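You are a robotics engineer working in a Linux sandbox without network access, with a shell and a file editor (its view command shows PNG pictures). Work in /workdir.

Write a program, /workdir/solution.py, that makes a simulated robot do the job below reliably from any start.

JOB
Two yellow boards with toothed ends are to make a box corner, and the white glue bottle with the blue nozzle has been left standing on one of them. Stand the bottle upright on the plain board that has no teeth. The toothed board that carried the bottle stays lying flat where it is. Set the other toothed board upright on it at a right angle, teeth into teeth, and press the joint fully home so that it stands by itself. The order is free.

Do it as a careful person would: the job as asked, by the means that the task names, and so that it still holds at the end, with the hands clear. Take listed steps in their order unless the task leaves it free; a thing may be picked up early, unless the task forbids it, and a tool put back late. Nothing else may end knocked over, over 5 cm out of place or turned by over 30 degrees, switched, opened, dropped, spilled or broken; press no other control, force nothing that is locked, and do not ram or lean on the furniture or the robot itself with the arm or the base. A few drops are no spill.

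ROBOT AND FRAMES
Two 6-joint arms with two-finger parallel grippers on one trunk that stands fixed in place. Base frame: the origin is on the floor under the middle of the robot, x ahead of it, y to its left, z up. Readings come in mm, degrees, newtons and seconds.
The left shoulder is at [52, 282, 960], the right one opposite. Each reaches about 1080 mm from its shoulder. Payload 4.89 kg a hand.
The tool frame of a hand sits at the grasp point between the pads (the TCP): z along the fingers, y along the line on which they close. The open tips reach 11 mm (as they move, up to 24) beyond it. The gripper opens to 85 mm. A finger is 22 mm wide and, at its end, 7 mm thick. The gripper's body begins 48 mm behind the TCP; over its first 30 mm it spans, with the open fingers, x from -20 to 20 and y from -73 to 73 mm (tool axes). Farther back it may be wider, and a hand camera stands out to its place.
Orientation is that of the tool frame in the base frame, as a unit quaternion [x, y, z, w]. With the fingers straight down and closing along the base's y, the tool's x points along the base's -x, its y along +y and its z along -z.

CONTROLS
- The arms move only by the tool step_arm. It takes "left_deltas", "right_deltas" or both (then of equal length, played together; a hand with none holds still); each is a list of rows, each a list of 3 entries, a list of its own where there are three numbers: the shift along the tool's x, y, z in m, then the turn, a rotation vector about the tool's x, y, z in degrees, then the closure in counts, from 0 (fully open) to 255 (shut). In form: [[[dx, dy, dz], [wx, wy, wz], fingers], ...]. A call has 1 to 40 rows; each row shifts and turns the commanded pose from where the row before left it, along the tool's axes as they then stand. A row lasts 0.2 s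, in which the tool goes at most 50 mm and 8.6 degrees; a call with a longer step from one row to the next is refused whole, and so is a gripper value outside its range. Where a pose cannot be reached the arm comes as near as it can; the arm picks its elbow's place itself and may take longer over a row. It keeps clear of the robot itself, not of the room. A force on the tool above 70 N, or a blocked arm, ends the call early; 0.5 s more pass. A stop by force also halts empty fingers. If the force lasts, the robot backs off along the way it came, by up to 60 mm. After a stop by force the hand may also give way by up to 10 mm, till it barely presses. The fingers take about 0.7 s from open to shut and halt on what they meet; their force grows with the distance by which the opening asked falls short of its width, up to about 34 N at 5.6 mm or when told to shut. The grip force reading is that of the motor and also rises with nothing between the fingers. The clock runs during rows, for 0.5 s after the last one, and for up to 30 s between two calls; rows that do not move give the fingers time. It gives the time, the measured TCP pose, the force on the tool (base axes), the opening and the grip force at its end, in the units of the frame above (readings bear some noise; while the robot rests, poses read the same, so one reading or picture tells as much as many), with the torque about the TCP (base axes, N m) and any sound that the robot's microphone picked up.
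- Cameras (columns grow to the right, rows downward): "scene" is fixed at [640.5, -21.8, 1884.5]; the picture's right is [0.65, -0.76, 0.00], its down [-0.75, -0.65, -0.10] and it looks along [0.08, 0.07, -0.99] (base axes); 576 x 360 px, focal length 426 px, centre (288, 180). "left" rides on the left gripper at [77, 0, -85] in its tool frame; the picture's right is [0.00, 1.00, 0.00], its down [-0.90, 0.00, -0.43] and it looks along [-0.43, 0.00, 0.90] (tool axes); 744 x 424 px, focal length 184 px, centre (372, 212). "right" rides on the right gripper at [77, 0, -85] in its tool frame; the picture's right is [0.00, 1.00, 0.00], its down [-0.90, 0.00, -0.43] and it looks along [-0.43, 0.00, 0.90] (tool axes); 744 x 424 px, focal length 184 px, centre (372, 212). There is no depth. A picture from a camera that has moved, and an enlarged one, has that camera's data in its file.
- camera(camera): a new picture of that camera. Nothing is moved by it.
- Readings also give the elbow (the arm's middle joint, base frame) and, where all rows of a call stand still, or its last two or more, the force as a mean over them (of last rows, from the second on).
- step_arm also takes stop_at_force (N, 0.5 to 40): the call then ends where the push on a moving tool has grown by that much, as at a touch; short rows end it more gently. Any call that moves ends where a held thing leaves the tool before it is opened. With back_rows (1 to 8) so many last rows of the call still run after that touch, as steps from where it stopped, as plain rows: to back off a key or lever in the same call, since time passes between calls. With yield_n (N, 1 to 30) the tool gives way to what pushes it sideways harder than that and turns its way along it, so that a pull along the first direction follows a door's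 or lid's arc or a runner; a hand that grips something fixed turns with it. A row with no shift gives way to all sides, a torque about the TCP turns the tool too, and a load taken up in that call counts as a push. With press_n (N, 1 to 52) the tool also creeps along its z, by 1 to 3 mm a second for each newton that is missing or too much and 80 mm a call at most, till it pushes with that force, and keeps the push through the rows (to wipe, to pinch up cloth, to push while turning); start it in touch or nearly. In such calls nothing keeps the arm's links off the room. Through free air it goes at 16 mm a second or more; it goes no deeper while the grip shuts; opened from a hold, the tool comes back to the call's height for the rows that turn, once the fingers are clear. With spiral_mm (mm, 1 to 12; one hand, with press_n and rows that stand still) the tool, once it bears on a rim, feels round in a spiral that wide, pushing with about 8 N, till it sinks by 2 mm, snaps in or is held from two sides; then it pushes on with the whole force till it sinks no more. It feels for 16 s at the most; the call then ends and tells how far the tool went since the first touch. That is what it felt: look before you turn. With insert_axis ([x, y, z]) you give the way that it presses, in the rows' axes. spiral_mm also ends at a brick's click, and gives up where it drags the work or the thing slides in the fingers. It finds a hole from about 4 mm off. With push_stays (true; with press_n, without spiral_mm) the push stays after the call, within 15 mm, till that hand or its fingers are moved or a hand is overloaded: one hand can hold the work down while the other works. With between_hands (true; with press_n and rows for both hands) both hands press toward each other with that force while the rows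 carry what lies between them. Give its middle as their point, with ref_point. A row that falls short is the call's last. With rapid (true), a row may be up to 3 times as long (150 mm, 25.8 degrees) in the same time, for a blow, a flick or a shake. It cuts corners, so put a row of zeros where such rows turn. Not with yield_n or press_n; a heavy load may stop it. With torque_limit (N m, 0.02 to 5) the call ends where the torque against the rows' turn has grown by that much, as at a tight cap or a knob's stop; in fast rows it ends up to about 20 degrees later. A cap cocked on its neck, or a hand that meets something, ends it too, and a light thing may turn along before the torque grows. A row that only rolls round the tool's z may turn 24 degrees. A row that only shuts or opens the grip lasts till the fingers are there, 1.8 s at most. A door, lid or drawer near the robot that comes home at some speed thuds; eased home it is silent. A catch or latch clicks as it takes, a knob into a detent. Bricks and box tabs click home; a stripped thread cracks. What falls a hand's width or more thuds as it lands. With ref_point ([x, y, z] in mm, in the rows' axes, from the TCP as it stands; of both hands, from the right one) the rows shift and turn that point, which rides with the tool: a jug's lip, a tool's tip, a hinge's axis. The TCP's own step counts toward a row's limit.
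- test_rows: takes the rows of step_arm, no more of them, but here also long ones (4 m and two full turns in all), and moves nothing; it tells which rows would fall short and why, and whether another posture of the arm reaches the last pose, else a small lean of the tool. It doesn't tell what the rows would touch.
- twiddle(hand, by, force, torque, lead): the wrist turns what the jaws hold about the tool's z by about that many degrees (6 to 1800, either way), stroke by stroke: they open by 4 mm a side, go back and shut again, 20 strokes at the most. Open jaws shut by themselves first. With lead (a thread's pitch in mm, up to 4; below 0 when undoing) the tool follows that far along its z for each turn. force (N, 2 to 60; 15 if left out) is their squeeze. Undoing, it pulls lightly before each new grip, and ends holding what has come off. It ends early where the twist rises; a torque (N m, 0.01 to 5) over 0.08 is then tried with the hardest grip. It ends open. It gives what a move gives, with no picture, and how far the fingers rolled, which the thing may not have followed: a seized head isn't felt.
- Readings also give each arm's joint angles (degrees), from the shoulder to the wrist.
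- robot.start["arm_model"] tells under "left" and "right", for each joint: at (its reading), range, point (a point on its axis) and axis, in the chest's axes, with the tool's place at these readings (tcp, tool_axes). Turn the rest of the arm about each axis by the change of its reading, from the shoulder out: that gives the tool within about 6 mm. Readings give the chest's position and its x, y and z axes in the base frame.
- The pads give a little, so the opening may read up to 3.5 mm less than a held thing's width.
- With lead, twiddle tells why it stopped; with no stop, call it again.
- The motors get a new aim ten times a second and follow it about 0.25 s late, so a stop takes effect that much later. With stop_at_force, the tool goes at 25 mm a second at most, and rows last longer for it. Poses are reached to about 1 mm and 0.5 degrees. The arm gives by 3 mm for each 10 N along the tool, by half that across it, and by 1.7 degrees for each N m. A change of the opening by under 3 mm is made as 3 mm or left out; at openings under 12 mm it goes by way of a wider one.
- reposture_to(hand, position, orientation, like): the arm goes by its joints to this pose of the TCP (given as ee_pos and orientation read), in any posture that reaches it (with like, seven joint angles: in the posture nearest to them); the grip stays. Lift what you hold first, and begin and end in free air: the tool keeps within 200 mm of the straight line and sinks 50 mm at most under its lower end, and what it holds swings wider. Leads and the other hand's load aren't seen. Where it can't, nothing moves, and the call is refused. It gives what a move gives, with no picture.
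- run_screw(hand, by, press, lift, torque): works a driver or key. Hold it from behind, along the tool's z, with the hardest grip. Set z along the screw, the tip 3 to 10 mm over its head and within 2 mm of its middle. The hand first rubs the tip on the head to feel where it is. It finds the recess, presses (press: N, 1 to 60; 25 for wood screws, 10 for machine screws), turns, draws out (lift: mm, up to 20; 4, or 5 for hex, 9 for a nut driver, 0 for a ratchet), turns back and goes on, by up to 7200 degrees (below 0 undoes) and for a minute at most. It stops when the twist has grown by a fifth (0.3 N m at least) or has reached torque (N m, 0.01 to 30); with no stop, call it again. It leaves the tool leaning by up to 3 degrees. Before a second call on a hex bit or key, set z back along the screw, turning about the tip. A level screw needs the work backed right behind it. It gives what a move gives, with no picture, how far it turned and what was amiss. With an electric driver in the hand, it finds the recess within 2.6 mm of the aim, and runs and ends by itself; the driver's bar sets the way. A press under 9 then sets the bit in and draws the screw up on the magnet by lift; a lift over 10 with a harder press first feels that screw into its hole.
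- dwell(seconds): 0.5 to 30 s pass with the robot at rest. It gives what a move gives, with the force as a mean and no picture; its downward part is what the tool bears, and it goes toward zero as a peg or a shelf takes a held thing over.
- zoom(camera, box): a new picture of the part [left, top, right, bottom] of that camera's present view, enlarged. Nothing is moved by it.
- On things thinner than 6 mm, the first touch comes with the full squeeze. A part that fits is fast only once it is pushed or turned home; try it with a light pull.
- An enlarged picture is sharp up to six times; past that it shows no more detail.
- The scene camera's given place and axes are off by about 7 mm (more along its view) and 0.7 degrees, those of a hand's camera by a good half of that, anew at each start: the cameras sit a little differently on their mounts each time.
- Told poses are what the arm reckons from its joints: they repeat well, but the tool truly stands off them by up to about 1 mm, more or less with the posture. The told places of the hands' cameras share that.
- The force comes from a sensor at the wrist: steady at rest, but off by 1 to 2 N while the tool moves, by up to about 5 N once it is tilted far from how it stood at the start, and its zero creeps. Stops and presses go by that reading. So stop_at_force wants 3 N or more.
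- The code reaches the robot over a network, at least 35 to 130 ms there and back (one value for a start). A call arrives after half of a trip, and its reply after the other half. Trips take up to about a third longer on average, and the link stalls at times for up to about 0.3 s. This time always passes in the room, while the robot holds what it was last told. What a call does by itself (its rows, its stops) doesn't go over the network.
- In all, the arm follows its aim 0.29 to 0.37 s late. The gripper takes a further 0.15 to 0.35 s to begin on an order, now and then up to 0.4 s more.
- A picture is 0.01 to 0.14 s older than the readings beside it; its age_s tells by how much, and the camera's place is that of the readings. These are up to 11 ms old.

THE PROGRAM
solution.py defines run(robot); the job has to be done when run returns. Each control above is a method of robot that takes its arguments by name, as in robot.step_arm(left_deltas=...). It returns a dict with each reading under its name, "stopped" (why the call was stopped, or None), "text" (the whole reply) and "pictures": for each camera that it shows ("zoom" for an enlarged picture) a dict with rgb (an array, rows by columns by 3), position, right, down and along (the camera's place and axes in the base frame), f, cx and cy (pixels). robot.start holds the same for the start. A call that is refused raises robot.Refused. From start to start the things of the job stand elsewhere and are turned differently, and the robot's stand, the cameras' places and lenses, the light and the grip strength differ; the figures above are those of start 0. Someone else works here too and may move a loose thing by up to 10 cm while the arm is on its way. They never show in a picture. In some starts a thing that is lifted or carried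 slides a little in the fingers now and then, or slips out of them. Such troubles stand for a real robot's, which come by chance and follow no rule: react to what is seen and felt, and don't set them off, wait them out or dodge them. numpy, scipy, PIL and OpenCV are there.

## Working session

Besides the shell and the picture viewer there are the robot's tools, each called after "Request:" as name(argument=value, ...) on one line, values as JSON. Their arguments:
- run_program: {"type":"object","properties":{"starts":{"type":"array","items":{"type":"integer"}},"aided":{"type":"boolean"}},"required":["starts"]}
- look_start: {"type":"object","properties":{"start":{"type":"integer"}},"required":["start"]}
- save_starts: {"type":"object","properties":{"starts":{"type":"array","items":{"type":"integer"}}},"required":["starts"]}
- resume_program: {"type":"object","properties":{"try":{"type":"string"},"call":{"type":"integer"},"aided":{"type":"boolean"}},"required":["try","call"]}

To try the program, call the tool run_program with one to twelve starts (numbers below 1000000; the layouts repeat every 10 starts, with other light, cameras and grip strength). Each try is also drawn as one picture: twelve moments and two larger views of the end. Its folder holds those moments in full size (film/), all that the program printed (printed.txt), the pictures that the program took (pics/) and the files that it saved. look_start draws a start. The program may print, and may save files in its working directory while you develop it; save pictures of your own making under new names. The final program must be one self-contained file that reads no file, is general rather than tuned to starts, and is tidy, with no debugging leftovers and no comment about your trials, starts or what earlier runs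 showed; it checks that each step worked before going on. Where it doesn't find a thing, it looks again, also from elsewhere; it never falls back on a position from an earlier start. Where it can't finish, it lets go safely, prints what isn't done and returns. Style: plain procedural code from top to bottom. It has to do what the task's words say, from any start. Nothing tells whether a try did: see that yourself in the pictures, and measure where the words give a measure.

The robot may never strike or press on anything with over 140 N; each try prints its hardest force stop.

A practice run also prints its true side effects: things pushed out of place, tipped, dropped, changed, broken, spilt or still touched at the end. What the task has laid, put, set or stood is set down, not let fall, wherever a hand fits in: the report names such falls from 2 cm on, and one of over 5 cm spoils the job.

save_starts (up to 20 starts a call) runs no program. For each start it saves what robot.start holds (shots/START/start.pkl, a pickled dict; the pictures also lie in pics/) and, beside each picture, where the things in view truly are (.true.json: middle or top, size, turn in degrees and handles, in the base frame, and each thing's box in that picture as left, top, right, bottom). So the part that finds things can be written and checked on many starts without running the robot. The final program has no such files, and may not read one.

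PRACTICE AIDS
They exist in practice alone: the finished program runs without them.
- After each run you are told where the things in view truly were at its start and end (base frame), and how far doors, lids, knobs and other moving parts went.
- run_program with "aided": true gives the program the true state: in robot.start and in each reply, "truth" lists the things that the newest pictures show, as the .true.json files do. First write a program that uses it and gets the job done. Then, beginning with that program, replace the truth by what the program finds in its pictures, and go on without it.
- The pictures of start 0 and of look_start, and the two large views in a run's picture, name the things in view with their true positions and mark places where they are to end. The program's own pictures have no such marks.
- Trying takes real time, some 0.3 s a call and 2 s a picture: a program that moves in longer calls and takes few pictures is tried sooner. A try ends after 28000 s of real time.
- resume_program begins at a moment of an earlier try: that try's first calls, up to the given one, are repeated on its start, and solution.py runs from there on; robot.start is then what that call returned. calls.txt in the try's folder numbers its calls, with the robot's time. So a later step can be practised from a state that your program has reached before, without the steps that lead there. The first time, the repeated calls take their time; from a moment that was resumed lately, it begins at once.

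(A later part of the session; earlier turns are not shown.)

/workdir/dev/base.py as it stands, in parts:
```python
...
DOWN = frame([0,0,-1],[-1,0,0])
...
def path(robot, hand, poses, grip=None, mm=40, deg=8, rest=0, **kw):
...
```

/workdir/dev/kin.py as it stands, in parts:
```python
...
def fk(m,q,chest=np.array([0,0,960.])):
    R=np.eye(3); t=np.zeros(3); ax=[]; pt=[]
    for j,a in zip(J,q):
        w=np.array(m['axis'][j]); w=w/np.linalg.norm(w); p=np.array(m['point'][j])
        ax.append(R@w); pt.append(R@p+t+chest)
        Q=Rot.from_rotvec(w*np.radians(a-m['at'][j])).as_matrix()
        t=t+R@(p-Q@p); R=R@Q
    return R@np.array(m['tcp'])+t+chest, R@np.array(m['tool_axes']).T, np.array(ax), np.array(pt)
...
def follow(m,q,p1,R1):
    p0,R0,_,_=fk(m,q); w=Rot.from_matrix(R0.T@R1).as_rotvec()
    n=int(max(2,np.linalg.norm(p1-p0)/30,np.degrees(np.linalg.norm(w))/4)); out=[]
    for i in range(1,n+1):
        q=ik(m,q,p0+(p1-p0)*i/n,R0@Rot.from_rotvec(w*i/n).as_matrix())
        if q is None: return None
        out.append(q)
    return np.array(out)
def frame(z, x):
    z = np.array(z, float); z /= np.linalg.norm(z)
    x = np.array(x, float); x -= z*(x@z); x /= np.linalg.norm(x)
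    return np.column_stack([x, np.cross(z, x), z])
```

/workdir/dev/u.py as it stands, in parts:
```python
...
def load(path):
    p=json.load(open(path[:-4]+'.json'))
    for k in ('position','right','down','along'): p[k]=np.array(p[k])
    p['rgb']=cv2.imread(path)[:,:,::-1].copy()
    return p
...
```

Request:
resume_program(try="008_start11", call=66, aided=true)

```text
start 11: the program ran to its end; ended at 109 s after 10 calls; force stops 0; side effects: none; picture: runs/010_start11/film.png
truly, at the start (base frame, mm): glue bottle middle [710.0, -20.0, 976.0], turned -90.0 degrees; uncut blank middle [798.0, 259.0, 879.0], turned 179.0 degrees; yellow pine side board middle [697.0, -60.0, 879.0], turned -90.0 degrees; yellow pine end board middle [865.0, -283.0, 879.0], turned 90.0 degrees
truly, at the end (base frame, mm): glue bottle middle [796.0, 260.0, 976.0], turned -90.0 degrees; uncut blank middle [798.0, 259.0, 879.0], turned 178.0 degrees; yellow pine side board middle [700.0, -60.0, 879.0], turned -90.0 degrees; yellow pine end board middle [700.0, -154.0, 974.0], turned -90.0 degrees
      truth 93.8 glue bottle [796.0, 260.0, 976.0] -90.0 0 [889.0, 1064.0]
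      truth 93.8 uncut blank [798.0, 259.0, 879.0] 178.0 0 [870.0, 889.0]
      truth 93.8 side board [699.0, -60.0, 880.0] -90.0 0 [870.0, 889.0]
      truth 93.8 end board [699.0, -154.0, 973.0] -90.0 0 [871.0, 1076.0]
move right [ 698.4 -153.6 1064. ] -> [ 698.4 -153.7 1064. ] ang [0. 0. 0.] F [0.9, 1.8, 2.1] T [0.12, 0.15, -0.04] w 18.8 22.6 t 95.2  []
move right [ 698.4 -153.6 1064. ] -> [ 698.4 -153.6 1064. ] ang [-0.  -0.  -0.3] F [-1.4, -0.9, -1.7] T [0.03, 0.21, 0.15] w 18.8 23.2 t 96.8  []
      truth 96.8 side board [699.0, -60.0, 879.0] -90.0 0 [870.0, 889.0]
move right [ 698.4 -153.6 1064. ] -> [ 698.5 -153.6 1064. ] ang [-0.1 -0.  -0.4] F [-1.5, -0.7, -1.9] T [0.13, 0.32, 0.22] w 18.8 22.9 t 98.0  []
      truth 98.0 side board [700.0, -60.0, 879.0] -90.0 0 [870.0, 889.0]
move right [ 698.4 -153.6 1064. ] -> [ 698.5 -153.6 1064.2] ang [-0.  -0.1  0. ] F [-0.6, -0.3, 2.4] T [0.06, 0.15, 0.01] w 18.8 0.7 t 99.8  ['heard: pop']
      truth 99.8 end board [700.0, -154.0, 974.0] -90.0 0 [872.0, 1076.0]
move right [ 698.4 -153.6 1064. ] -> [ 698.5 -153.6 1064.2] ang [-0.  -0.1  0. ] F [-0.1, 0.0, 2.3] T [0.04, 0.17, -0.02] w 18.8 0.9 t 101.0  []
move right [ 698.4 -153.6 1064. ] -> [ 698.5 -153.6 1064.2] ang [-0.  -0.1  0. ] F [-0.6, -0.1, 1.9] T [0.05, 0.15, -0.02] w 22.0 0.1 t 102.9  []
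move right [ 698.4 -153.6 1064. ] -> [ 698.5 -153.7 1064.2] ang [-0.  -0.1  0. ] F [-0.6, 0.2, 1.7] T [0.02, 0.13, -0.03] w 24.8 0.1 t 104.8  []
move right [ 698.4 -153.6 1064. ] -> [ 698.5 -153.7 1064.2] ang [-0.  -0.1  0. ] F [-0.5, -0.3, 1.8] T [0.07, 0.15, 0.0] w 32.1 0.0 t 106.4  []
move right [ 698.4 -153.6 1064. ] -> [ 698.5 -153.6 1064.2] ang [-0.  -0.1  0. ] F [-0.3, -0.1, 1.9] T [0.05, 0.18, 0.0] w 45.2 0.0 t 107.8  []
move right [ 698.4 -153.6 1064. ] -> [ 698.5 -153.6 1064.2] ang [-0.  -0.1  0. ] F [-0.7, -0.4, 1.9] T [0.08, 0.14, 0.01] w 58.0 0.0 t 109.4  []
```

```bash
cd /workdir && for s in 1 2 3 9 11; do echo "== $s"; tail -n 14 runs/008_start$s/printed.txt | cut -c1-220; done
```

```text
== 1
   look rel [1.96 0.53 3.62] ang [ 0.27 -0.16 -0.44] pu [ 693.4  -149.44  883.41] pf [ 695.38 -148.92  879.79] 0.93 0.13
move right [ 695.3 -150.7 1062.5] -> [ 693.9 -152.5 1064.7] ang [-0.1  0.3  0.1] F [1.3, -2.0, 4.1] T [0.19, 0.36, 0.17] w 18.9 31.0 t 74.7  []
      truth 74.7 end board [695.0, -152.0, 974.0] -90.0 0 [871.0, 1077.0]
move right [ 695.3 -150.7 1057.5] -> [ 693.2 -152.5 1064.4] ang [-0.1 -0.3  0.1] F [1.9, -2.2, 12.7] T [0.15, 0.34, 0.19] w 18.9 30.7 t 76.9  []
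move right [ 695.3 -150.7 1055.5] -> [ 693.  -152.5 1064.3] ang [-0.1 -0.5  0.1] F [2.1, -1.9, 14.6] T [0.14, 0.3, 0.14] w 18.9 31.0 t 78.6  []
move right [ 695.3 -150.7 1053.5] -> [ 693.3 -152.4 1064. ] ang [-0.2 -0.8  0.1] F [2.1, -2.9, 17.9] T [0.16, 0.19, 0.32] w 18.9 31.0 t 80.4  []
move right [ 695.3 -150.7 1051.5] -> [ 694.1 -152.9 1062.9] ang [-0.  -1.2  0.1] F [5.4, -3.6, 19.6] T [0.22, 0.01, 0.28] w 18.9 31.4 t 82.1  ['heard: snap']
      truth 82.1 end board [695.0, -153.0, 973.0] -90.0 0 [870.0, 1075.0]
move right [ 694.1 -152.9 1062.9] -> [ 692.8 -154.  1062.9] ang [-0.1  0.2 -0. ] F [3.0, -0.2, 0.1] T [0.37, 0.09, 0.11] w 18.9 30.9 t 84.1  []
      truth 84.1 side board [695.0, -61.0, 880.0] -90.0 0 [870.0, 889.0]
      truth 84.1 end board [694.0, -154.0, 973.0] -90.0 0 [870.0, 1075.0]
move right [ 694.1 -152.9 1062.9] -> [ 692.8 -154.  1062.9] ang [-0.1  0.2 -0. ] F [1.4, -2.3, 0.6] T [0.26, 0.21, 0.23] w 58.5 0.0 t 86.0  []
      truth 86.0 side board [695.0, -61.0, 879.0] -90.0 0 [870.0, 889.0]
move right [ 692.8 -154.  1122.9] -> [ 691.5 -155.2 1122. ] ang [ 0.   0.1 -0. ] F [1.3, -1.9, 0.6] T [0.22, 0.19, 0.18] w 58.5 0.1 t 87.6  []
== 2
      truth 69.9 end board [748.0, -103.0, 975.0] -90.0 0 [872.0, 1078.0]
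   look rel [-0.22  0.82  2.65] ang [ 0.02  0.24 -0.21] pu [ 746.24 -100.66  882.15] pf [746.01 -99.85 879.5 ] 0.88 0.6
move right [ 749.5 -101.5 1067.6] -> [ 748.3 -102.3 1070.5] ang [-0.1 -0.1  0.1] F [1.3, 1.4, 2.9] T [-0.12, 0.16, -0.2] w 18.8 33.0 t 72.2  []
      truth 72.2 end board [747.0, -103.0, 974.0] -90.0 0 [871.0, 1077.0]
move right [ 749.5 -101.5 1062.6] -> [ 747.3 -102.3 1070.7] ang [-0.1 -0.3  0.1] F [1.4, 1.8, 12.1] T [-0.17, 0.16, -0.23] w 18.8 32.9 t 74.3  []
move right [ 749.5 -101.5 1060.6] -> [ 747.5 -102.7 1070.5] ang [-0.1 -0.5  0.1] F [1.3, 1.8, 15.8] T [-0.15, 0.17, -0.24] w 18.8 32.0 t 76.1  []
move right [ 749.5 -101.5 1058.6] -> [ 747.9 -103.1 1069.1] ang [-0.1 -0.9  0. ] F [4.1, 0.9, 16.9] T [-0.12, 0.03, -0.23] w 18.8 32.8 t 77.8  ['heard: snap']
      truth 77.8 end board [747.0, -103.0, 973.0] -90.0 0 [870.0, 1075.0]
move right [ 747.9 -103.1 1069.1] -> [ 747.1 -103.4 1069.2] ang [ 0.  -0.1 -0.1] F [3.5, 3.1, -0.1] T [0.06, 0.01, -0.42] w 18.8 32.7 t 79.7  []
      truth 79.7 side board [747.0, -10.0, 880.0] -90.0 0 [870.0, 889.0]
      truth 79.7 end board [746.0, -104.0, 973.0] -90.0 0 [870.0, 1075.0]
move right [ 747.9 -103.1 1069.1] -> [ 747.1 -103.6 1069.2] ang [-0.  -0.1 -0. ] F [0.2, 1.1, 0.3] T [-0.17, 0.15, -0.24] w 58.5 0.0 t 81.6  []
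      truth 81.6 side board [747.0, -10.0, 879.0] -90.0 0 [870.0, 889.0]
move right [ 747.1 -103.6 1129.2] -> [ 745.8 -103.8 1129.1] ang [-0.3 -0.1  0.2] F [1.5, 2.7, -0.4] T [-0.24, 0.12, -0.37] w 58.5 0.1 t 83.1  []
== 3
      truth 84.7 end board [698.0, -103.0, 975.0] -90.0 0 [873.0, 1078.0]
   look rel [-0.12  1.05  2.73] ang [ 0.1   0.17 -0.01] pu [702.41 -99.73 880.95] pf [702.29 -98.67 878.23] 0.94 0.64
move right [ 697.3 -101.2 1063.2] -> [ 695.9 -102.3 1065.7] ang [-0.2  0.   0.3] F [-1.0, 0.7, 4.3] T [-0.13, -0.1, -0.04] w 18.8 38.0 t 87.0  []
      truth 87.0 end board [697.0, -103.0, 974.0] -90.0 0 [871.0, 1076.0]
move right [ 697.3 -101.2 1058.2] -> [ 695.5 -102.3 1065.6] ang [-0.1 -0.2  0.4] F [-1.5, 0.3, 11.2] T [-0.15, -0.12, -0.01] w 18.8 38.2 t 89.1  []
move right [ 697.3 -101.2 1056.2] -> [ 695.7 -102.4 1065.3] ang [-0.1 -0.6  0.4] F [-1.4, 0.3, 14.8] T [-0.13, -0.32, 0.01] w 18.8 37.8 t 90.8  []
move right [ 697.3 -101.2 1054.2] -> [ 695.9 -102.9 1064.2] ang [-0.1 -0.8  0.3] F [1.1, -0.4, 16.5] T [-0.1, -0.4, -0.02] w 18.8 38.1 t 92.5  ['heard: snap']
      truth 92.5 end board [697.0, -103.0, 973.0] -90.0 0 [870.0, 1075.0]
move right [ 695.9 -102.9 1064.2] -> [ 694.9 -103.7 1064.2] ang [-0.1  0.1 -0.1] F [0.6, 2.9, -0.6] T [0.0, -0.3, -0.16] w 18.8 37.3 t 94.4  []
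      truth 94.4 side board [697.0, -11.0, 880.0] -90.0 0 [870.0, 889.0]
      truth 94.4 end board [696.0, -104.0, 973.0] -90.0 0 [870.0, 1075.0]
move right [ 695.9 -102.9 1064.2] -> [ 694.9 -103.7 1064.2] ang [-0.1  0.1 -0.1] F [-1.7, 0.9, -0.3] T [-0.11, -0.2, -0.07] w 58.4 0.0 t 96.3  []
      truth 96.3 side board [697.0, -11.0, 879.0] -90.0 0 [870.0, 889.0]
move right [ 694.9 -103.7 1124.2] -> [ 694.  -104.1 1122.9] ang [-0.3 -0.1  0.1] F [-1.0, 0.0, -1.0] T [-0.04, -0.21, 0.0] w 58.4 0.1 t 97.8  []
== 9
      truth 70.0 end board [695.0, -103.0, 975.0] -90.0 0 [872.0, 1078.0]
   look rel [1.51 1.08 2.4 ] ang [ 0.13 -0.25  0.07] pu [ 692.75 -109.29  883.11] pf [ 694.23 -108.22  880.69] 0.84 0.11
move right [ 696.7 -103.1 1073.7] -> [ 696.6 -103.5 1076.8] ang [-0.  -0.4 -0.1] F [2.9, 0.0, 6.8] T [-0.09, 0.39, -0.05] w 18.9 42.4 t 72.2  []
      truth 72.2 end board [695.0, -103.0, 974.0] -90.0 0 [871.0, 1077.0]
move right [ 696.7 -103.1 1068.7] -> [ 696.1 -103.5 1076.7] ang [ 0.1 -0.5 -0.1] F [2.7, -0.2, 13.9] T [-0.12, 0.51, -0.05] w 18.9 41.4 t 74.2  []
move right [ 696.7 -103.1 1066.7] -> [ 695.6 -103.4 1076.6] ang [ 0.  -0.6 -0.2] F [2.3, 0.1, 17.3] T [-0.17, 0.43, -0.07] w 18.9 42.1 t 75.8  []
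move right [ 696.7 -103.1 1064.7] -> [ 697.4 -103.5 1075.5] ang [ 0.2 -1.1 -0.2] F [8.5, 0.8, 19.9] T [-0.07, 0.28, -0.01] w 18.9 41.9 t 77.5  ['heard: snap']
      truth 77.5 side board [696.0, -10.0, 880.0] -90.0 0 [870.0, 889.0]
      truth 77.5 end board [696.0, -103.0, 973.0] -90.0 0 [871.0, 1076.0]
move right [ 697.4 -103.5 1075.5] -> [ 697.9 -103.5 1075.5] ang [0.  0.1 0. ] F [2.6, 0.2, 1.7] T [-0.09, 0.32, 0.01] w 18.9 41.6 t 79.3  []
      truth 79.3 side board [696.0, -10.0, 879.0] -90.0 0 [870.0, 889.0]
move right [ 697.4 -103.5 1075.5] -> [ 698.7 -106.6 1074.5] ang [ 0.1 -0.1 -0.3] F [5.1, -6.9, 0.7] T [0.12, 0.49, -0.04] w 57.7 0.0 t 80.8  ['heard: pop']
      truth 80.8 end board [696.0, -103.0, 974.0] -90.0 0 [872.0, 1076.0]
move right [ 698.7 -106.6 1134.5] -> [ 698.  -106.8 1134.5] ang [-0.2 -0.1  0.2] F [2.4, 0.4, 2.1] T [-0.02, 0.41, -0.02] w 58.5 0.1 t 82.0  []
== 11
move right [ 700.2 -151.6 1062.3] -> [ 700.1 -152.7 1065.2] ang [-0.4  0.1  0.2] F [-1.0, -1.0, 7.2] T [0.04, 0.28, 0.15] w 18.8 22.7 t 86.0  []
      truth 86.0 side board [699.0, -60.0, 879.0] -90.0 0 [870.0, 889.0]
      truth 86.0 end board [700.0, -153.0, 974.0] -90.0 0 [871.0, 1077.0]
move right [ 700.2 -151.6 1057.3] -> [ 699.2 -152.7 1065. ] ang [-0.4 -0.5  0.1] F [-0.7, -0.9, 14.6] T [0.03, 0.15, 0.09] w 18.8 23.1 t 88.2  []
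move right [ 700.2 -151.6 1055.3] -> [ 699.  -152.9 1064.8] ang [-0.4 -0.8  0.1] F [0.4, -0.6, 18.3] T [0.0, 0.09, 0.06] w 18.8 22.8 t 90.0  []
move right [ 700.2 -151.6 1053.3] -> [ 698.8 -153.1 1063.9] ang [-0.4 -1.1  0.1] F [-0.1, -1.2, 20.9] T [0.04, -0.05, 0.08] w 18.8 22.6 t 91.8  ['heard: snap']
      truth 91.8 end board [700.0, -153.0, 973.0] -90.0 0 [871.0, 1076.0]
move right [ 698.8 -153.1 1063.9] -> [ 698.5 -153.5 1064.1] ang [-0.1  0.1 -0.3] F [1.1, 2.0, 2.2] T [0.11, 0.2, -0.04] w 18.8 22.9 t 93.8  []
      truth 93.8 side board [699.0, -60.0, 880.0] -90.0 0 [870.0, 889.0]
      truth 93.8 end board [699.0, -154.0, 973.0] -90.0 0 [871.0, 1076.0]
move right [ 698.8 -153.1 1063.9] -> [ 698.5 -153.5 1064.1] ang [-0.1  0.1 -0.6] F [-0.2, -0.4, 2.0] T [0.07, 0.19, 0.0] w 58.8 0.0 t 96.2  ['heard: pop']
      truth 96.2 side board [700.0, -60.0, 879.0] -90.0 0 [870.0, 889.0]
      truth 96.2 end board [699.0, -154.0, 974.0] -90.0 0 [871.0, 1077.0]
move right [ 698.5 -153.5 1124.1] -> [ 698.3 -154.7 1123.6] ang [-0.3  0.4  0. ] F [-1.2, -0.3, 1.0] T [0.06, 0.01, -0.02] w 58.8 0.0 t 97.8  []
```

```bash
cd /workdir
ls runs/008_start3/pics | head -60; sed -n 251,264p runs/008_start9/solution.py; cat dev/mont.py; cat runs/008_start3/calls.txt | cut -c1-150 | head -50
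```

```text
000_left.json
000_left.png
000_right.json
000_right.png
000_scene.json
000_scene.png
003_scene.json
003_scene.png
004_right.json
004_right.png
005_left.json
005_left.png
006_zoom.json
006_zoom.png
007_zoom.json
007_zoom.png
008_zoom.json
008_zoom.png
010_zoom.json
010_zoom.png
013_left.json
013_left.png
015_left.json
015_left.png
020_left.json
020_left.png
022_left.json
022_left.png
027_left.json
027_left.png
030_zoom.json
030_zoom.png
033_right.json
033_right.png
034_zoom.json
034_zoom.png
036_right.json
036_right.png
040_right.json
040_right.png
045_right.json
045_right.png
048_left.json
048_left.png
049_left.json
049_left.png
050_zoom.json
050_zoom.png
051_zoom.json
051_zoom.png
053_zoom.json
053_zoom.png
055_zoom.json
055_zoom.png
058_zoom.json
058_zoom.png
060_zoom.json
060_zoom.png
062_zoom.json
062_zoom.png
def zoom_at(robot, hand, X, pad=12):
    p, R = pose(hand)
    A = R@np.array([[0,1,0],[-.903,0,-.43],[-.43,0,.903]]).T
    pic = dict(position=p+R@[77,0,-85], right=A[:,0], down=A[:,1], along=A[:,2], f=184.3, cx=372, cy=212)
    uv = project(pic, X)
    lo = np.clip(uv.min(0)-pad, 0, [734,414]); hi = np.clip(uv.max(0)+pad, 10, [744,424])
    return zoom(robot, hand, [int(lo[0]),int(lo[1]),int(hi[0]),int(hi[1])])
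def box(n, h=(90,110,10)):
    return T(n)+np.array([[a,b,c] for a in (-1,1) for b in (-1,1) for c in (-1,1)])*h
def tilt(az, t, xaz=None):
    a = np.radians(az); t = np.radians(t); out = np.array([np.cos(a), np.sin(a), 0])
    z = out*np.sin(t) + np.array([0,0,-np.cos(t)])
    x = -out if xaz is None else np.array([np.cos(np.radians(xaz)), np.sin(np.radians(xaz)), 0])
    return frame(z, x)
import sys, cv2, numpy as np
out, cols = sys.argv[1], int(sys.argv[2])
ims=[cv2.imread(f) for f in sys.argv[3:]]
h=max(i.shape[0] for i in ims); w=max(i.shape[1] for i in ims)
T=[]
for f,i in zip(sys.argv[3:],ims):
    c=np.zeros((h,w,3),np.uint8); c[:i.shape[0],:i.shape[1]]=i
    cv2.putText(c,'/'.join(f.split('/')[-3:])[-40:],(5,15),0,0.5,(0,0,255),1); T.append(c)
while len(T)%cols: T.append(T[0]*0)
cv2.imwrite(out,np.vstack([np.hstack(T[k:k+cols]) for k in range(0,len(T),cols)]))
1 1.7 s step_arm
2 3.2 s step_arm
3 3.3 s camera
4 3.4 s camera
5 3.5 s camera
6 3.5 s zoom
7 3.6 s zoom
8 3.7 s zoom
9 7.0 s step_arm
10 7.1 s zoom
11 10.0 s step_arm
12 10.1 s camera
13 11.0 s step_arm
14 11.1 s camera
15 13.0 s step_arm
16 14.7 s step_arm
17 16.6 s step_arm
18 16.7 s camera
19 20.6 s step_arm
20 20.7 s camera
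21 23.5 s step_arm
22 25.2 s step_arm
23 26.7 s step_arm
24 26.8 s camera
25 29.5 s step_arm
26 29.6 s zoom
27 36.1 s step_arm
28 36.2 s camera
29 36.3 s zoom
30 38.2 s step_arm
31 38.3 s camera
32 41.6 s step_arm
33 43.1 s step_arm
34 43.2 s camera
35 45.1 s step_arm
36 50.0 s step_arm
37 53.1 s step_arm
38 53.2 s camera
39 57.7 s step_arm
40 57.8 s camera
41 57.9 s camera
42 58.0 s zoom
43 58.7 s zoom
44 60.5 s step_arm
45 60.6 s zoom
46 62.2 s step_arm
47 62.3 s zoom
48 64.7 s step_arm
49 64.8 s zoom
50 67.4 s step_arm
```

```bash
cd /workdir && R=runs/008_start3/pics; python3 dev/mont.py m.png 2 $R/003_scene.png $R/004_right.png $R/005_left.png $R/006_zoom.png $R/007_zoom.png $R/010_zoom.png $R/013_left.png $R/033_right.png
```

```text
(no output)
```

View /workdir/m.png

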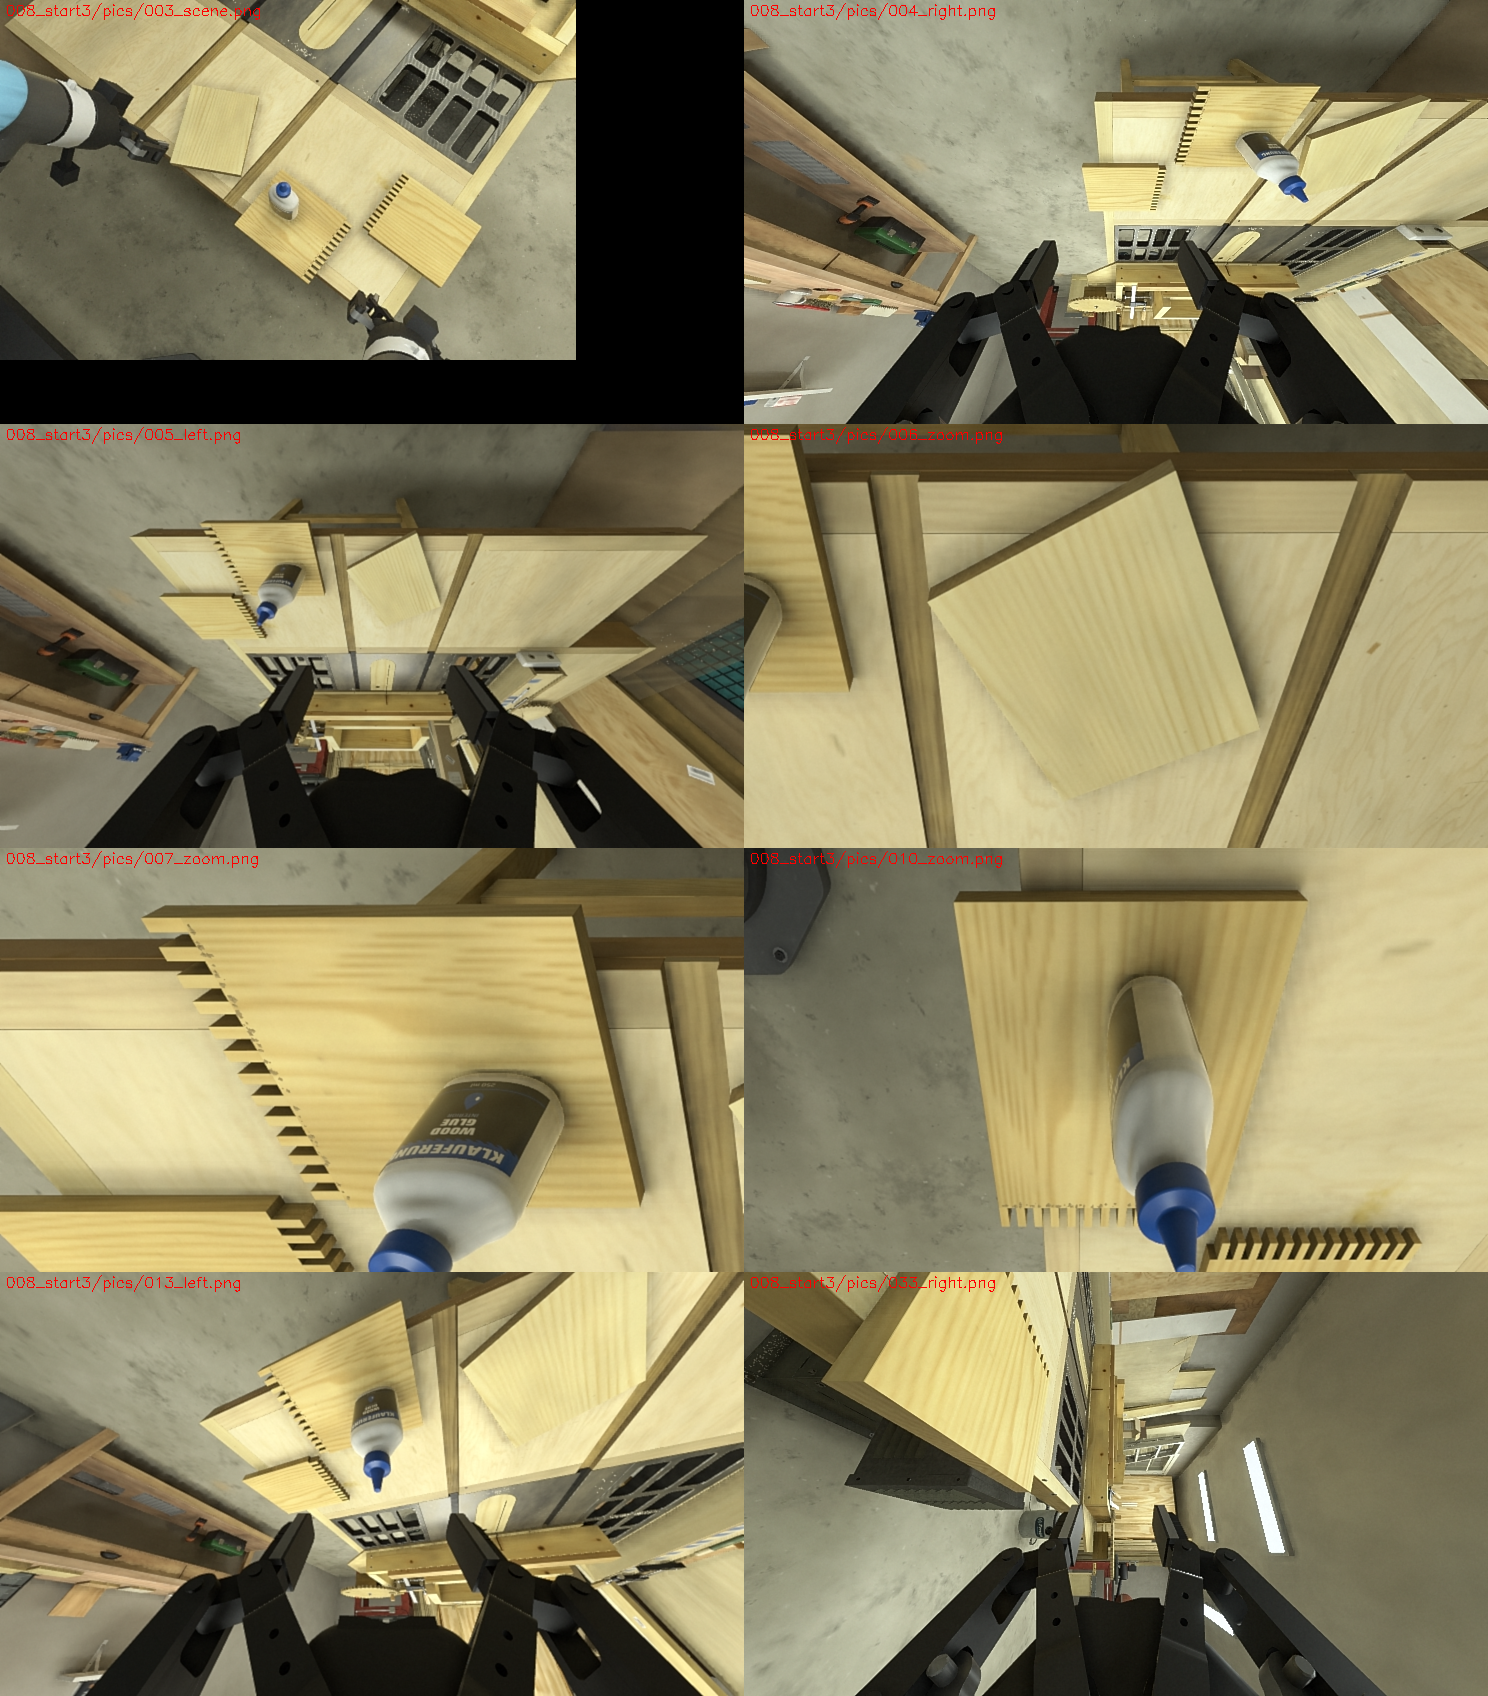

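```bash
cd /workdir && cat > dev/t2.py <<'E'
import pickle, sys, numpy as np, json
sys.path.insert(0,'dev')
from kin import *
np.set_printoptions(precision=0, suppress=True, linewidth=200)
def rot(v): return Rot.from_rotvec(np.radians(np.array(v,float))).as_matrix()
def tilt(az, t):
    a = np.radians(az); t = np.radians(t); out = np.array([np.cos(a), np.sin(a), 0])
    return frame(out*np.sin(t)+[0,0,-np.cos(t)], -out)
def up(az,t):
    R=tilt(az,t); return R@rot([0,0,180])
st=pickle.load(open('shots/0/start.pkl','rb'))
m=st['arm_model']['left']; print(m['range'])
q0=np.array(st['left_joint angles'])[J]
def go(m,q,way):
    for tag,p,R in way:
        o=follow(m,q,np.array(p,float),R)
        if o is None: print('  FAIL',tag); return None
        q=o[-1]; print('  ',tag,q,'min|q5|',np.abs(np.sin(np.radians(o[:,4]))).min().round(2),'elbow min',o[:,2].min().round())
    return q
for sx,sy,b in [(647,-60,(744,256)),(747,40,(863,482))]:
  bot=np.array([sx+13,sy+40,889+70.])
  for name,R,RB in [('cam below',tilt(-90,65),tilt(-30,65)),('cam top',up(-90,65),up(-30,65)),('cam top +x',up(0,65),up(10,65))]:
    print(name,sx,sy)
    go(m,q0,[('survey',[600,220,1230],tilt(0,22)),('above',bot-R[:,2]*150+[0,0,120],R),('grasp',bot,R),('mid',(bot+[b[0],b[1],959])/2,R),('blank',[b[0],b[1],959],R)])
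E
python3 dev/t2.py
```

```text
[[-170.0, 170.0], [-95.0, 112.0], [0.0, 0.0], [2.0, 164.0], [-66.0, 273.0], [-170.0, 170.0], [-175.0, 175.0]]
cam below 647 -60
   survey [  8.  -1.  87. 107.  93.   8.] min|q5| 1.0 elbow min 87.0
   above [  -5.   16.   90.   96.   25. -101.] min|q5| 0.43 elbow min 89.0
   grasp [  8.  36.  98. 151.  26. -71.] min|q5| 0.42 elbow min 93.0
   mid [  -5.   32.   96.  118.   25. -101.] min|q5| 0.42 elbow min 96.0
   blank [ -16.   35.   84.   89.   29. -124.] min|q5| 0.44 elbow min 84.0
cam top 647 -60
   survey [  8.  -1.  87. 107.  93.   8.] min|q5| 1.0 elbow min 87.0
   above [-5. 16. 90. 96. 25. 79.] min|q5| 0.43 elbow min 73.0
   grasp [  8.  36.  98. 151.  26. 109.] min|q5| 0.42 elbow min 93.0
   mid [ -5.  32.  96. 118.  25.  79.] min|q5| 0.42 elbow min 96.0
   blank [-16.  35.  84.  89.  29.  56.] min|q5| 0.44 elbow min 84.0
cam top +x 647 -60
   survey [  8.  -1.  87. 107.  93.   8.] min|q5| 1.0 elbow min 87.0
   above [  45.   14.  109.  179.  130. -157.] min|q5| 0.66 elbow min 86.0
   grasp [  36.   40.  102.  202.  122. -163.] min|q5| 0.78 elbow min 102.0
   mid [  21.   36.  112.  212.  109. -171.] min|q5| 0.88 elbow min 105.0
   blank [   4.   34.  116.  215.   93. -178.] min|q5| 0.97 elbow min 114.0
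cam below 747 40
   survey [  8.  -1.  87. 107.  93.   8.] min|q5| 1.0 elbow min 87.0
   above [ -12.   29.   67.   72.   28. -117.] min|q5| 0.46 elbow min 67.0
   grasp [ -1.  40.  84. 122.  25. -93.] min|q5| 0.42 elbow min 71.0
   mid [ -16.   44.   68.   82.   30. -125.] min|q5| 0.43 elbow min 68.0
   blank [ -28.   63.   30.   47.   37. -142.] min|q5| 0.51 elbow min 30.0
cam top 747 40
   survey [  8.  -1.  87. 107.  93.   8.] min|q5| 1.0 elbow min 87.0
   above [-12.  29.  67.  72.  28.  63.] min|q5| 0.46 elbow min 62.0
   grasp [ -1.  40.  84. 122.  25.  87.] min|q5| 0.42 elbow min 71.0
   mid [-16.  44.  68.  82.  30.  55.] min|q5| 0.43 elbow min 68.0
   blank [-28.  63.  30.  47.  37.  38.] min|q5| 0.51 elbow min 30.0
cam top +x 747 40
   survey [  8.  -1.  87. 107.  93.   8.] min|q5| 1.0 elbow min 87.0
   above [  29.   13.  111.  186.  116. -167.] min|q5| 0.75 elbow min 86.0
   grasp [  22.   42.  100.  204.  110. -170.] min|q5| 0.91 elbow min 100.0
   mid [   1.   39.  106.  210.   90. -180.] min|q5| 0.96 elbow min 102.0
   blank [ -19.   42.  100.  205.   73. -188.] min|q5| 0.95 elbow min 100.0
```

```bash
cd /workdir && cat > dev/t2.py <<'E'
import pickle, sys, numpy as np, json
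sys.path.insert(0,'dev')
from kin import *
np.set_printoptions(precision=0, suppress=True, linewidth=200)
def rot(v): return Rot.from_rotvec(np.radians(np.array(v,float))).as_matrix()
def tilt(az, t, xaz=None):
    a = np.radians(az); t = np.radians(t); out = np.array([np.cos(a), np.sin(a), 0])
    z = out*np.sin(t) + np.array([0,0,-np.cos(t)])
    x = -out if xaz is None else np.array([np.cos(np.radians(xaz)), np.sin(np.radians(xaz)), 0])
    return frame(z, x)
def up(az,t):
    R=tilt(az,t); return R@rot([0,0,180])
st=pickle.load(open('shots/0/start.pkl','rb'))
def go(m,q,way):
    for tag,p,R in way:
        o=follow(m,q,np.array(p,float),R)
        if o is None: print('  FAIL',tag); return None
        q=o[-1]; pt=fk(m,q)[3]; print('  ',tag,q,'min|q5|',np.abs(np.sin(np.radians(o[:,4]))).min().round(2),'elbow min',o[:,2].min().round(), 'wrist', pt[3],pt[4],pt[5])
    return q
m=st['arm_model']['right']; print(m['range'])
q0=np.array(st['right_joint angles'])[J]
s=np.sqrt(.5); RG = frame([s,s,0],[-1,1,0]); DOWN=tilt(0,0)
for sx,sy in [(647,-60),(747,40),(747,-60),(647,40)]:
    print(sx,sy)
    e=np.array([sx+168,sy-223,879.5]); g=e+[0,-89.5,0]; tip=e+[0,102.5,-9.5]
    way=[('survey',[620,-250,1200],tilt(0,25)),('look',e+[-20,-20,150],tilt(0,15,-110)),('a',g+[-60,-60,170],frame([s,0,-s],[-1,0,-1])),('b',g+[-20,-70,120],RG),('pre',g+[0,-60,0],RG),('g',g,RG)]
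    way+=[('tip%d'%k,tip+rot([-k,0,0])@np.array([0,-192,9.5]),rot([-k,0,0])@RG) for k in (30,60,90)]
    RU=way[-1][2]; j=np.array([sx,sy-126,1065.])
    way+=[('carry',j,RU),('vert',j+[0,0,-20],DOWN),('joint',j+[0,33,5],DOWN),('up',j+[0,33,100],DOWN)]
    go(m,q0,way)
m=st['arm_model']['left']; q0=np.array(st['left_joint angles'])[J]
for sx,sy,b in [(647,-60,(744,256)),(747,40,(863,482)),(747,40,(950,520))]:
    bot=np.array([sx+13,sy+40,889+70.]); R=up(-90,70); RB=up(-50,70)
    go(m,q0,[('survey',[600,220,1230],tilt(0,22)),('above',bot-R[:,2]*150+[0,0,120],R),('grasp',bot,R),('blank',[b[0],b[1],959],RB)])
E
python3 dev/t2.py
```

```text
[[-170.0, 170.0], [-95.0, 112.0], [0.0, 0.0], [2.0, 164.0], [-66.0, 273.0], [-170.0, 170.0], [-175.0, 175.0]]
647 -60
   survey [  4.  -2.  93. 116.  92.   4.] min|q5| 1.0 elbow min 84.0 wrist [ 437. -384. 1377.] [ 427. -257. 1377.] [ 560. -250. 1329.]
   look [ -1.  27.  78. 120.  90. -72.] min|q5| 1.0 elbow min 78.0 wrist [ 633. -428. 1237.] [ 636. -301. 1237.] [ 758. -303. 1167.]
   a [-16.  15. 109. 168.  79. -12.] min|q5| 0.98 elbow min 80.0 wrist [ 479. -534. 1151.] [ 515. -412. 1151.] [ 654. -433. 1150.]
   b [-32.  54.  89. 233.  13.  90.] min|q5| 0.23 elbow min 89.0 wrist [ 557. -721.  899.] [ 624. -614.  899.] [ 694. -543.  999.]
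   pre [-30.  69.  80. 239.  15.  90.] min|q5| 0.23 elbow min 80.0 wrist [ 580. -714.  779.] [ 644. -604.  779.] [ 714. -533.  879.]
   g [-25.  67.  84. 241.  20.  90.] min|q5| 0.3 elbow min 82.0 wrist [ 590. -659.  779.] [ 644. -544.  779.] [ 714. -473.  879.]
   tip30 [-20.  39. 103. 194.  35.  35.] min|q5| 0.35 elbow min 88.0 wrist [ 543. -589.  981.] [ 586. -469.  981.] [ 714. -429. 1024.]
   tip60 [ -7.  26. 100. 173.  64.  17.] min|q5| 0.63 elbow min 100.0 wrist [ 561. -472. 1116.] [ 576. -346. 1116.] [ 714. -319. 1128.]
   tip90 [ 11.  28.  89. 161.  98.   8.] min|q5| 0.93 elbow min 89.0 wrist [ 598. -309. 1163.] [ 574. -185. 1163.] [ 714. -171. 1162.]
   carry [ 13.   8. 115. 167.  99.   9.] min|q5| 0.99 elbow min 95.0 wrist [ 435. -326. 1166.] [ 406. -202. 1166.] [ 546. -186. 1165.]
   vert [  9.  18.  83. 101.  90.   9.] min|q5| 0.99 elbow min 83.0 wrist [ 569. -328. 1287.] [ 548. -203. 1287.] [ 647. -186. 1187.]
   joint [12. 19. 78. 97. 90. 12.] min|q5| 1.0 elbow min 78.0 wrist [ 577. -299. 1312.] [ 549. -175. 1312.] [ 647. -153. 1212.]
   up [12. 19. 64. 83. 90. 12.] min|q5| 1.0 elbow min 64.0 wrist [ 577. -299. 1407.] [ 549. -175. 1407.] [ 647. -153. 1307.]
747 40
   survey [  4.  -2.  93. 116.  92.   4.] min|q5| 1.0 elbow min 84.0 wrist [ 437. -384. 1377.] [ 427. -257. 1377.] [ 560. -250. 1329.]
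   look [  6.  45.  48. 108.  92. -65.] min|q5| 1.0 elbow min 48.0 wrist [ 750. -340. 1238.] [ 736. -213. 1238.] [ 858. -203. 1167.]
   a [ -4.  28.  90. 163.  87.  -3.] min|q5| 1.0 elbow min 51.0 wrist [ 604. -454. 1150.] [ 613. -327. 1150.] [ 754. -333. 1150.]
   b [-20.  61.  72. 223.  25.  90.] min|q5| 0.43 elbow min 72.0 wrist [ 681. -633.  899.] [ 724. -514.  899.] [ 794. -443.  999.]
   pre [-18.  75.  62. 227.  27.  90.] min|q5| 0.44 elbow min 62.0 wrist [ 704. -624.  779.] [ 744. -504.  779.] [ 814. -433.  879.]
   g [-13.  75.  64. 228.  32.  90.] min|q5| 0.49 elbow min 63.0 wrist [ 715. -567.  779.] [ 744. -444.  779.] [ 814. -373.  879.]
   tip30 [ -9.  50.  81. 191.  44.  45.] min|q5| 0.53 elbow min 68.0 wrist [ 675. -508.  973.] [ 694. -383.  973.] [ 814. -329. 1024.]
   tip60 [  3.  40.  76. 166.  71.  24.] min|q5| 0.74 elbow min 76.0 wrist [ 685. -384. 1113.] [ 679. -257. 1113.] [ 814. -219. 1128.]
   tip90 [ 17.  45.  58. 148. 102.  12.] min|q5| 0.97 elbow min 58.0 wrist [ 712. -214. 1164.] [ 675.  -92. 1164.] [ 814.  -71. 1162.]
   carry [ 20.  25.  92. 160. 104.  15.] min|q5| 0.97 elbow min 67.0 wrist [ 551. -230. 1168.] [ 507. -111. 1168.] [ 646.  -86. 1165.]
   vert [16. 38. 54. 91. 90. 16.] min|q5| 0.97 elbow min 54.0 wrist [ 685. -236. 1287.] [ 651. -113. 1287.] [ 747.  -86. 1187.]
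   joint [18. 41. 45. 86. 90. 18.] min|q5| 1.0 elbow min 45.0 wrist [ 692. -205. 1312.] [ 652.  -84. 1312.] [ 747.  -53. 1212.]
   up [18. 46. 21. 67. 90. 18.] min|q5| 1.0 elbow min 21.0 wrist [ 692. -205. 1407.] [ 652.  -84. 1407.] [ 747.  -53. 1307.]
747 -60
   survey [  4.  -2.  93. 116.  92.   4.] min|q5| 1.0 elbow min 84.0 wrist [ 437. -384. 1377.] [ 427. -257. 1377.] [ 560. -250. 1329.]
   look [ -1.  42.  54. 111.  90. -72.] min|q5| 1.0 elbow min 54.0 wrist [ 733. -428. 1237.] [ 736. -301. 1237.] [ 858. -303. 1167.]
   a [-14.  27.  92. 163.  80. -10.] min|q5| 0.98 elbow min 57.0 wrist [ 584. -539. 1151.] [ 614. -416. 1151.] [ 754. -433. 1150.]
   b [-27.  63.  67. 220.  18.  90.] min|q5| 0.3 elbow min 67.0 wrist [ 665. -726.  899.] [ 724. -614.  899.] [ 794. -543.  999.]
   pre [-26.  77.  57. 224.  19.  90.] min|q5| 0.31 elbow min 57.0 wrist [ 688. -718.  779.] [ 744. -604.  779.] [ 814. -533.  879.]
   g [-21.  76.  61. 227.  24.  90.] min|q5| 0.36 elbow min 59.0 wrist [ 698. -662.  779.] [ 744. -544.  779.] [ 814. -473.  879.]
   tip30 [-17.  49.  82. 186.  38.  38.] min|q5| 0.41 elbow min 66.0 wrist [ 651. -595.  978.] [ 688. -473.  978.] [ 814. -429. 1024.]
   tip60 [ -6.  38.  80. 165.  65.  18.] min|q5| 0.66 elbow min 80.0 wrist [ 664. -474. 1115.] [ 677. -347. 1115.] [ 814. -319. 1128.]
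   tip90 [  9.  40.  69. 153.  97.   7.] min|q5| 0.94 elbow min 69.0 wrist [ 694. -308. 1163.] [ 674. -183. 1163.] [ 814. -171. 1162.]
   carry [ 11.  19. 101. 164.  98.   8.] min|q5| 0.99 elbow min 76.0 wrist [ 529. -324. 1166.] [ 506. -199. 1166.] [ 646. -186. 1165.]
   vert [ 8. 32. 63. 95. 90.  8.] min|q5| 0.99 elbow min 63.0 wrist [ 666. -326. 1287.] [ 648. -200. 1287.] [ 747. -186. 1187.]
   joint [11. 33. 57. 91. 90. 11.] min|q5| 1.0 elbow min 57.0 wrist [ 672. -296. 1312.] [ 649. -172. 1312.] [ 747. -153. 1212.]
   up [11. 35. 40. 75. 90. 11.] min|q5| 1.0 elbow min 40.0 wrist [ 672. -296. 1407.] [ 649. -172. 1407.] [ 747. -153. 1307.]
647 40
   survey [  4.  -2.  93. 116.  92.   4.] min|q5| 1.0 elbow min 84.0 wrist [ 437. -384. 1377.] [ 427. -257. 1377.] [ 560. -250. 1329.]
   look [  7.  30.  73. 118.  92. -64.] min|q5| 1.0 elbow min 73.0 wrist [ 652. -341. 1238.] [ 636. -215. 1238.] [ 758. -203. 1167.]
   a [ -5.  16. 108. 169.  86.  -4.] min|q5| 1.0 elbow min 75.0 wrist [ 502. -453. 1150.] [ 513. -326. 1150.] [ 654. -333. 1150.]
   b [-23.  52.  94. 236.  22.  90.] min|q5| 0.37 elbow min 94.0 wrist [ 574. -631.  899.] [ 624. -514.  899.] [ 694. -443.  999.]
   pre [-21.  67.  85. 242.  24.  90.] min|q5| 0.38 elbow min 85.0 wrist [ 598. -622.  779.] [ 644. -504.  779.] [ 714. -433.  879.]
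   g [-16.  67.  86. 243.  29.  90.] min|q5| 0.45 elbow min 86.0 wrist [ 610. -566.  779.] [ 644. -444.  779.] [ 714. -373.  879.]
   tip30 [-10.  41. 102. 201.  43.  44.] min|q5| 0.5 elbow min 90.0 wrist [ 570. -506.  974.] [ 593. -381.  974.] [ 714. -329. 1024.]
   tip60 [  3.  29.  96. 174.  72.  24.] min|q5| 0.73 elbow min 96.0 wrist [ 586. -384. 1113.] [ 579. -257. 1113.] [ 714. -219. 1128.]
   tip90 [ 20.  33.  80. 156. 104.  14.] min|q5| 0.97 elbow min 80.0 wrist [ 618. -215. 1165.] [ 575.  -95. 1165.] [ 714.  -71. 1162.]
   carry [ 24.  15. 107. 163. 107.  18.] min|q5| 0.96 elbow min 86.0 wrist [ 460. -232. 1169.] [ 408. -116. 1169.] [ 546.  -86. 1165.]
   vert [18. 24. 75. 99. 90. 18.] min|q5| 0.96 elbow min 75.0 wrist [ 592. -238. 1287.] [ 552. -117. 1287.] [ 647.  -86. 1187.]
   joint [21. 26. 68. 94. 90. 21.] min|q5| 1.0 elbow min 68.0 wrist [ 599. -207. 1312.] [ 554.  -89. 1312.] [ 647.  -53. 1212.]
   up [21. 27. 53. 80. 90. 21.] min|q5| 1.0 elbow min 53.0 wrist [ 599. -207. 1407.] [ 554.  -89. 1407.] [ 647.  -53. 1307.]
   survey [  8.  -1.  87. 107.  93.   8.] min|q5| 1.0 elbow min 87.0 wrist [ 436.  359. 1417.] [ 417.  233. 1417.] [ 547.  220. 1362.]
   above [-6. 17. 92. 93. 21. 73.] min|q5| 0.36 elbow min 74.0 wrist [ 551.  465. 1241.] [ 564.  338. 1241.] [ 660.  254. 1179.]
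   grasp [  7.  38.  99. 156.  21. 111.] min|q5| 0.34 elbow min 95.0 wrist [ 583.  346. 1009.] [ 566.  220. 1009.] [ 660.  113. 1008.]
   blank [-16.  36. 112. 198.  31. 143.] min|q5| 0.37 elbow min 102.0 wrist [500. 535. 967.] [534. 413. 967.] [ 658.  358. 1008.]
   survey [  8.  -1.  87. 107.  93.   8.] min|q5| 1.0 elbow min 87.0 wrist [ 436.  359. 1417.] [ 417.  233. 1417.] [ 547.  220. 1362.]
   above [-13.  31.  68.  66.  24.  55.] min|q5| 0.4 elbow min 63.0 wrist [ 648.  553. 1267.] [ 678.  429. 1267.] [ 760.  354. 1179.]
   grasp [ -2.  41.  85. 121.  20.  85.] min|q5| 0.34 elbow min 72.0 wrist [ 656.  431. 1050.] [ 660.  304. 1050.] [ 760.  213. 1008.]
   blank [-31.  45.  87. 155.  22. 115.] min|q5| 0.34 elbow min 87.0 wrist [ 573.  718. 1002.] [ 638.  609. 1002.] [ 777.  584. 1008.]
   survey [  8.  -1.  87. 107.  93.   8.] min|q5| 1.0 elbow min 87.0 wrist [ 436.  359. 1417.] [ 417.  233. 1417.] [ 547.  220. 1362.]
   above [-13.  31.  68.  66.  24.  55.] min|q5| 0.4 elbow min 63.0 wrist [ 648.  553. 1267.] [ 678.  429. 1267.] [ 760.  354. 1179.]
   grasp [ -2.  41.  85. 121.  20.  85.] min|q5| 0.34 elbow min 72.0 wrist [ 656.  431. 1050.] [ 660.  304. 1050.] [ 760.  213. 1008.]
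   blank [-30.  56.  64. 146.  22. 117.] min|q5| 0.34 elbow min 64.0 wrist [662. 759. 999.] [726. 649. 999.] [ 864.  622. 1008.]
```

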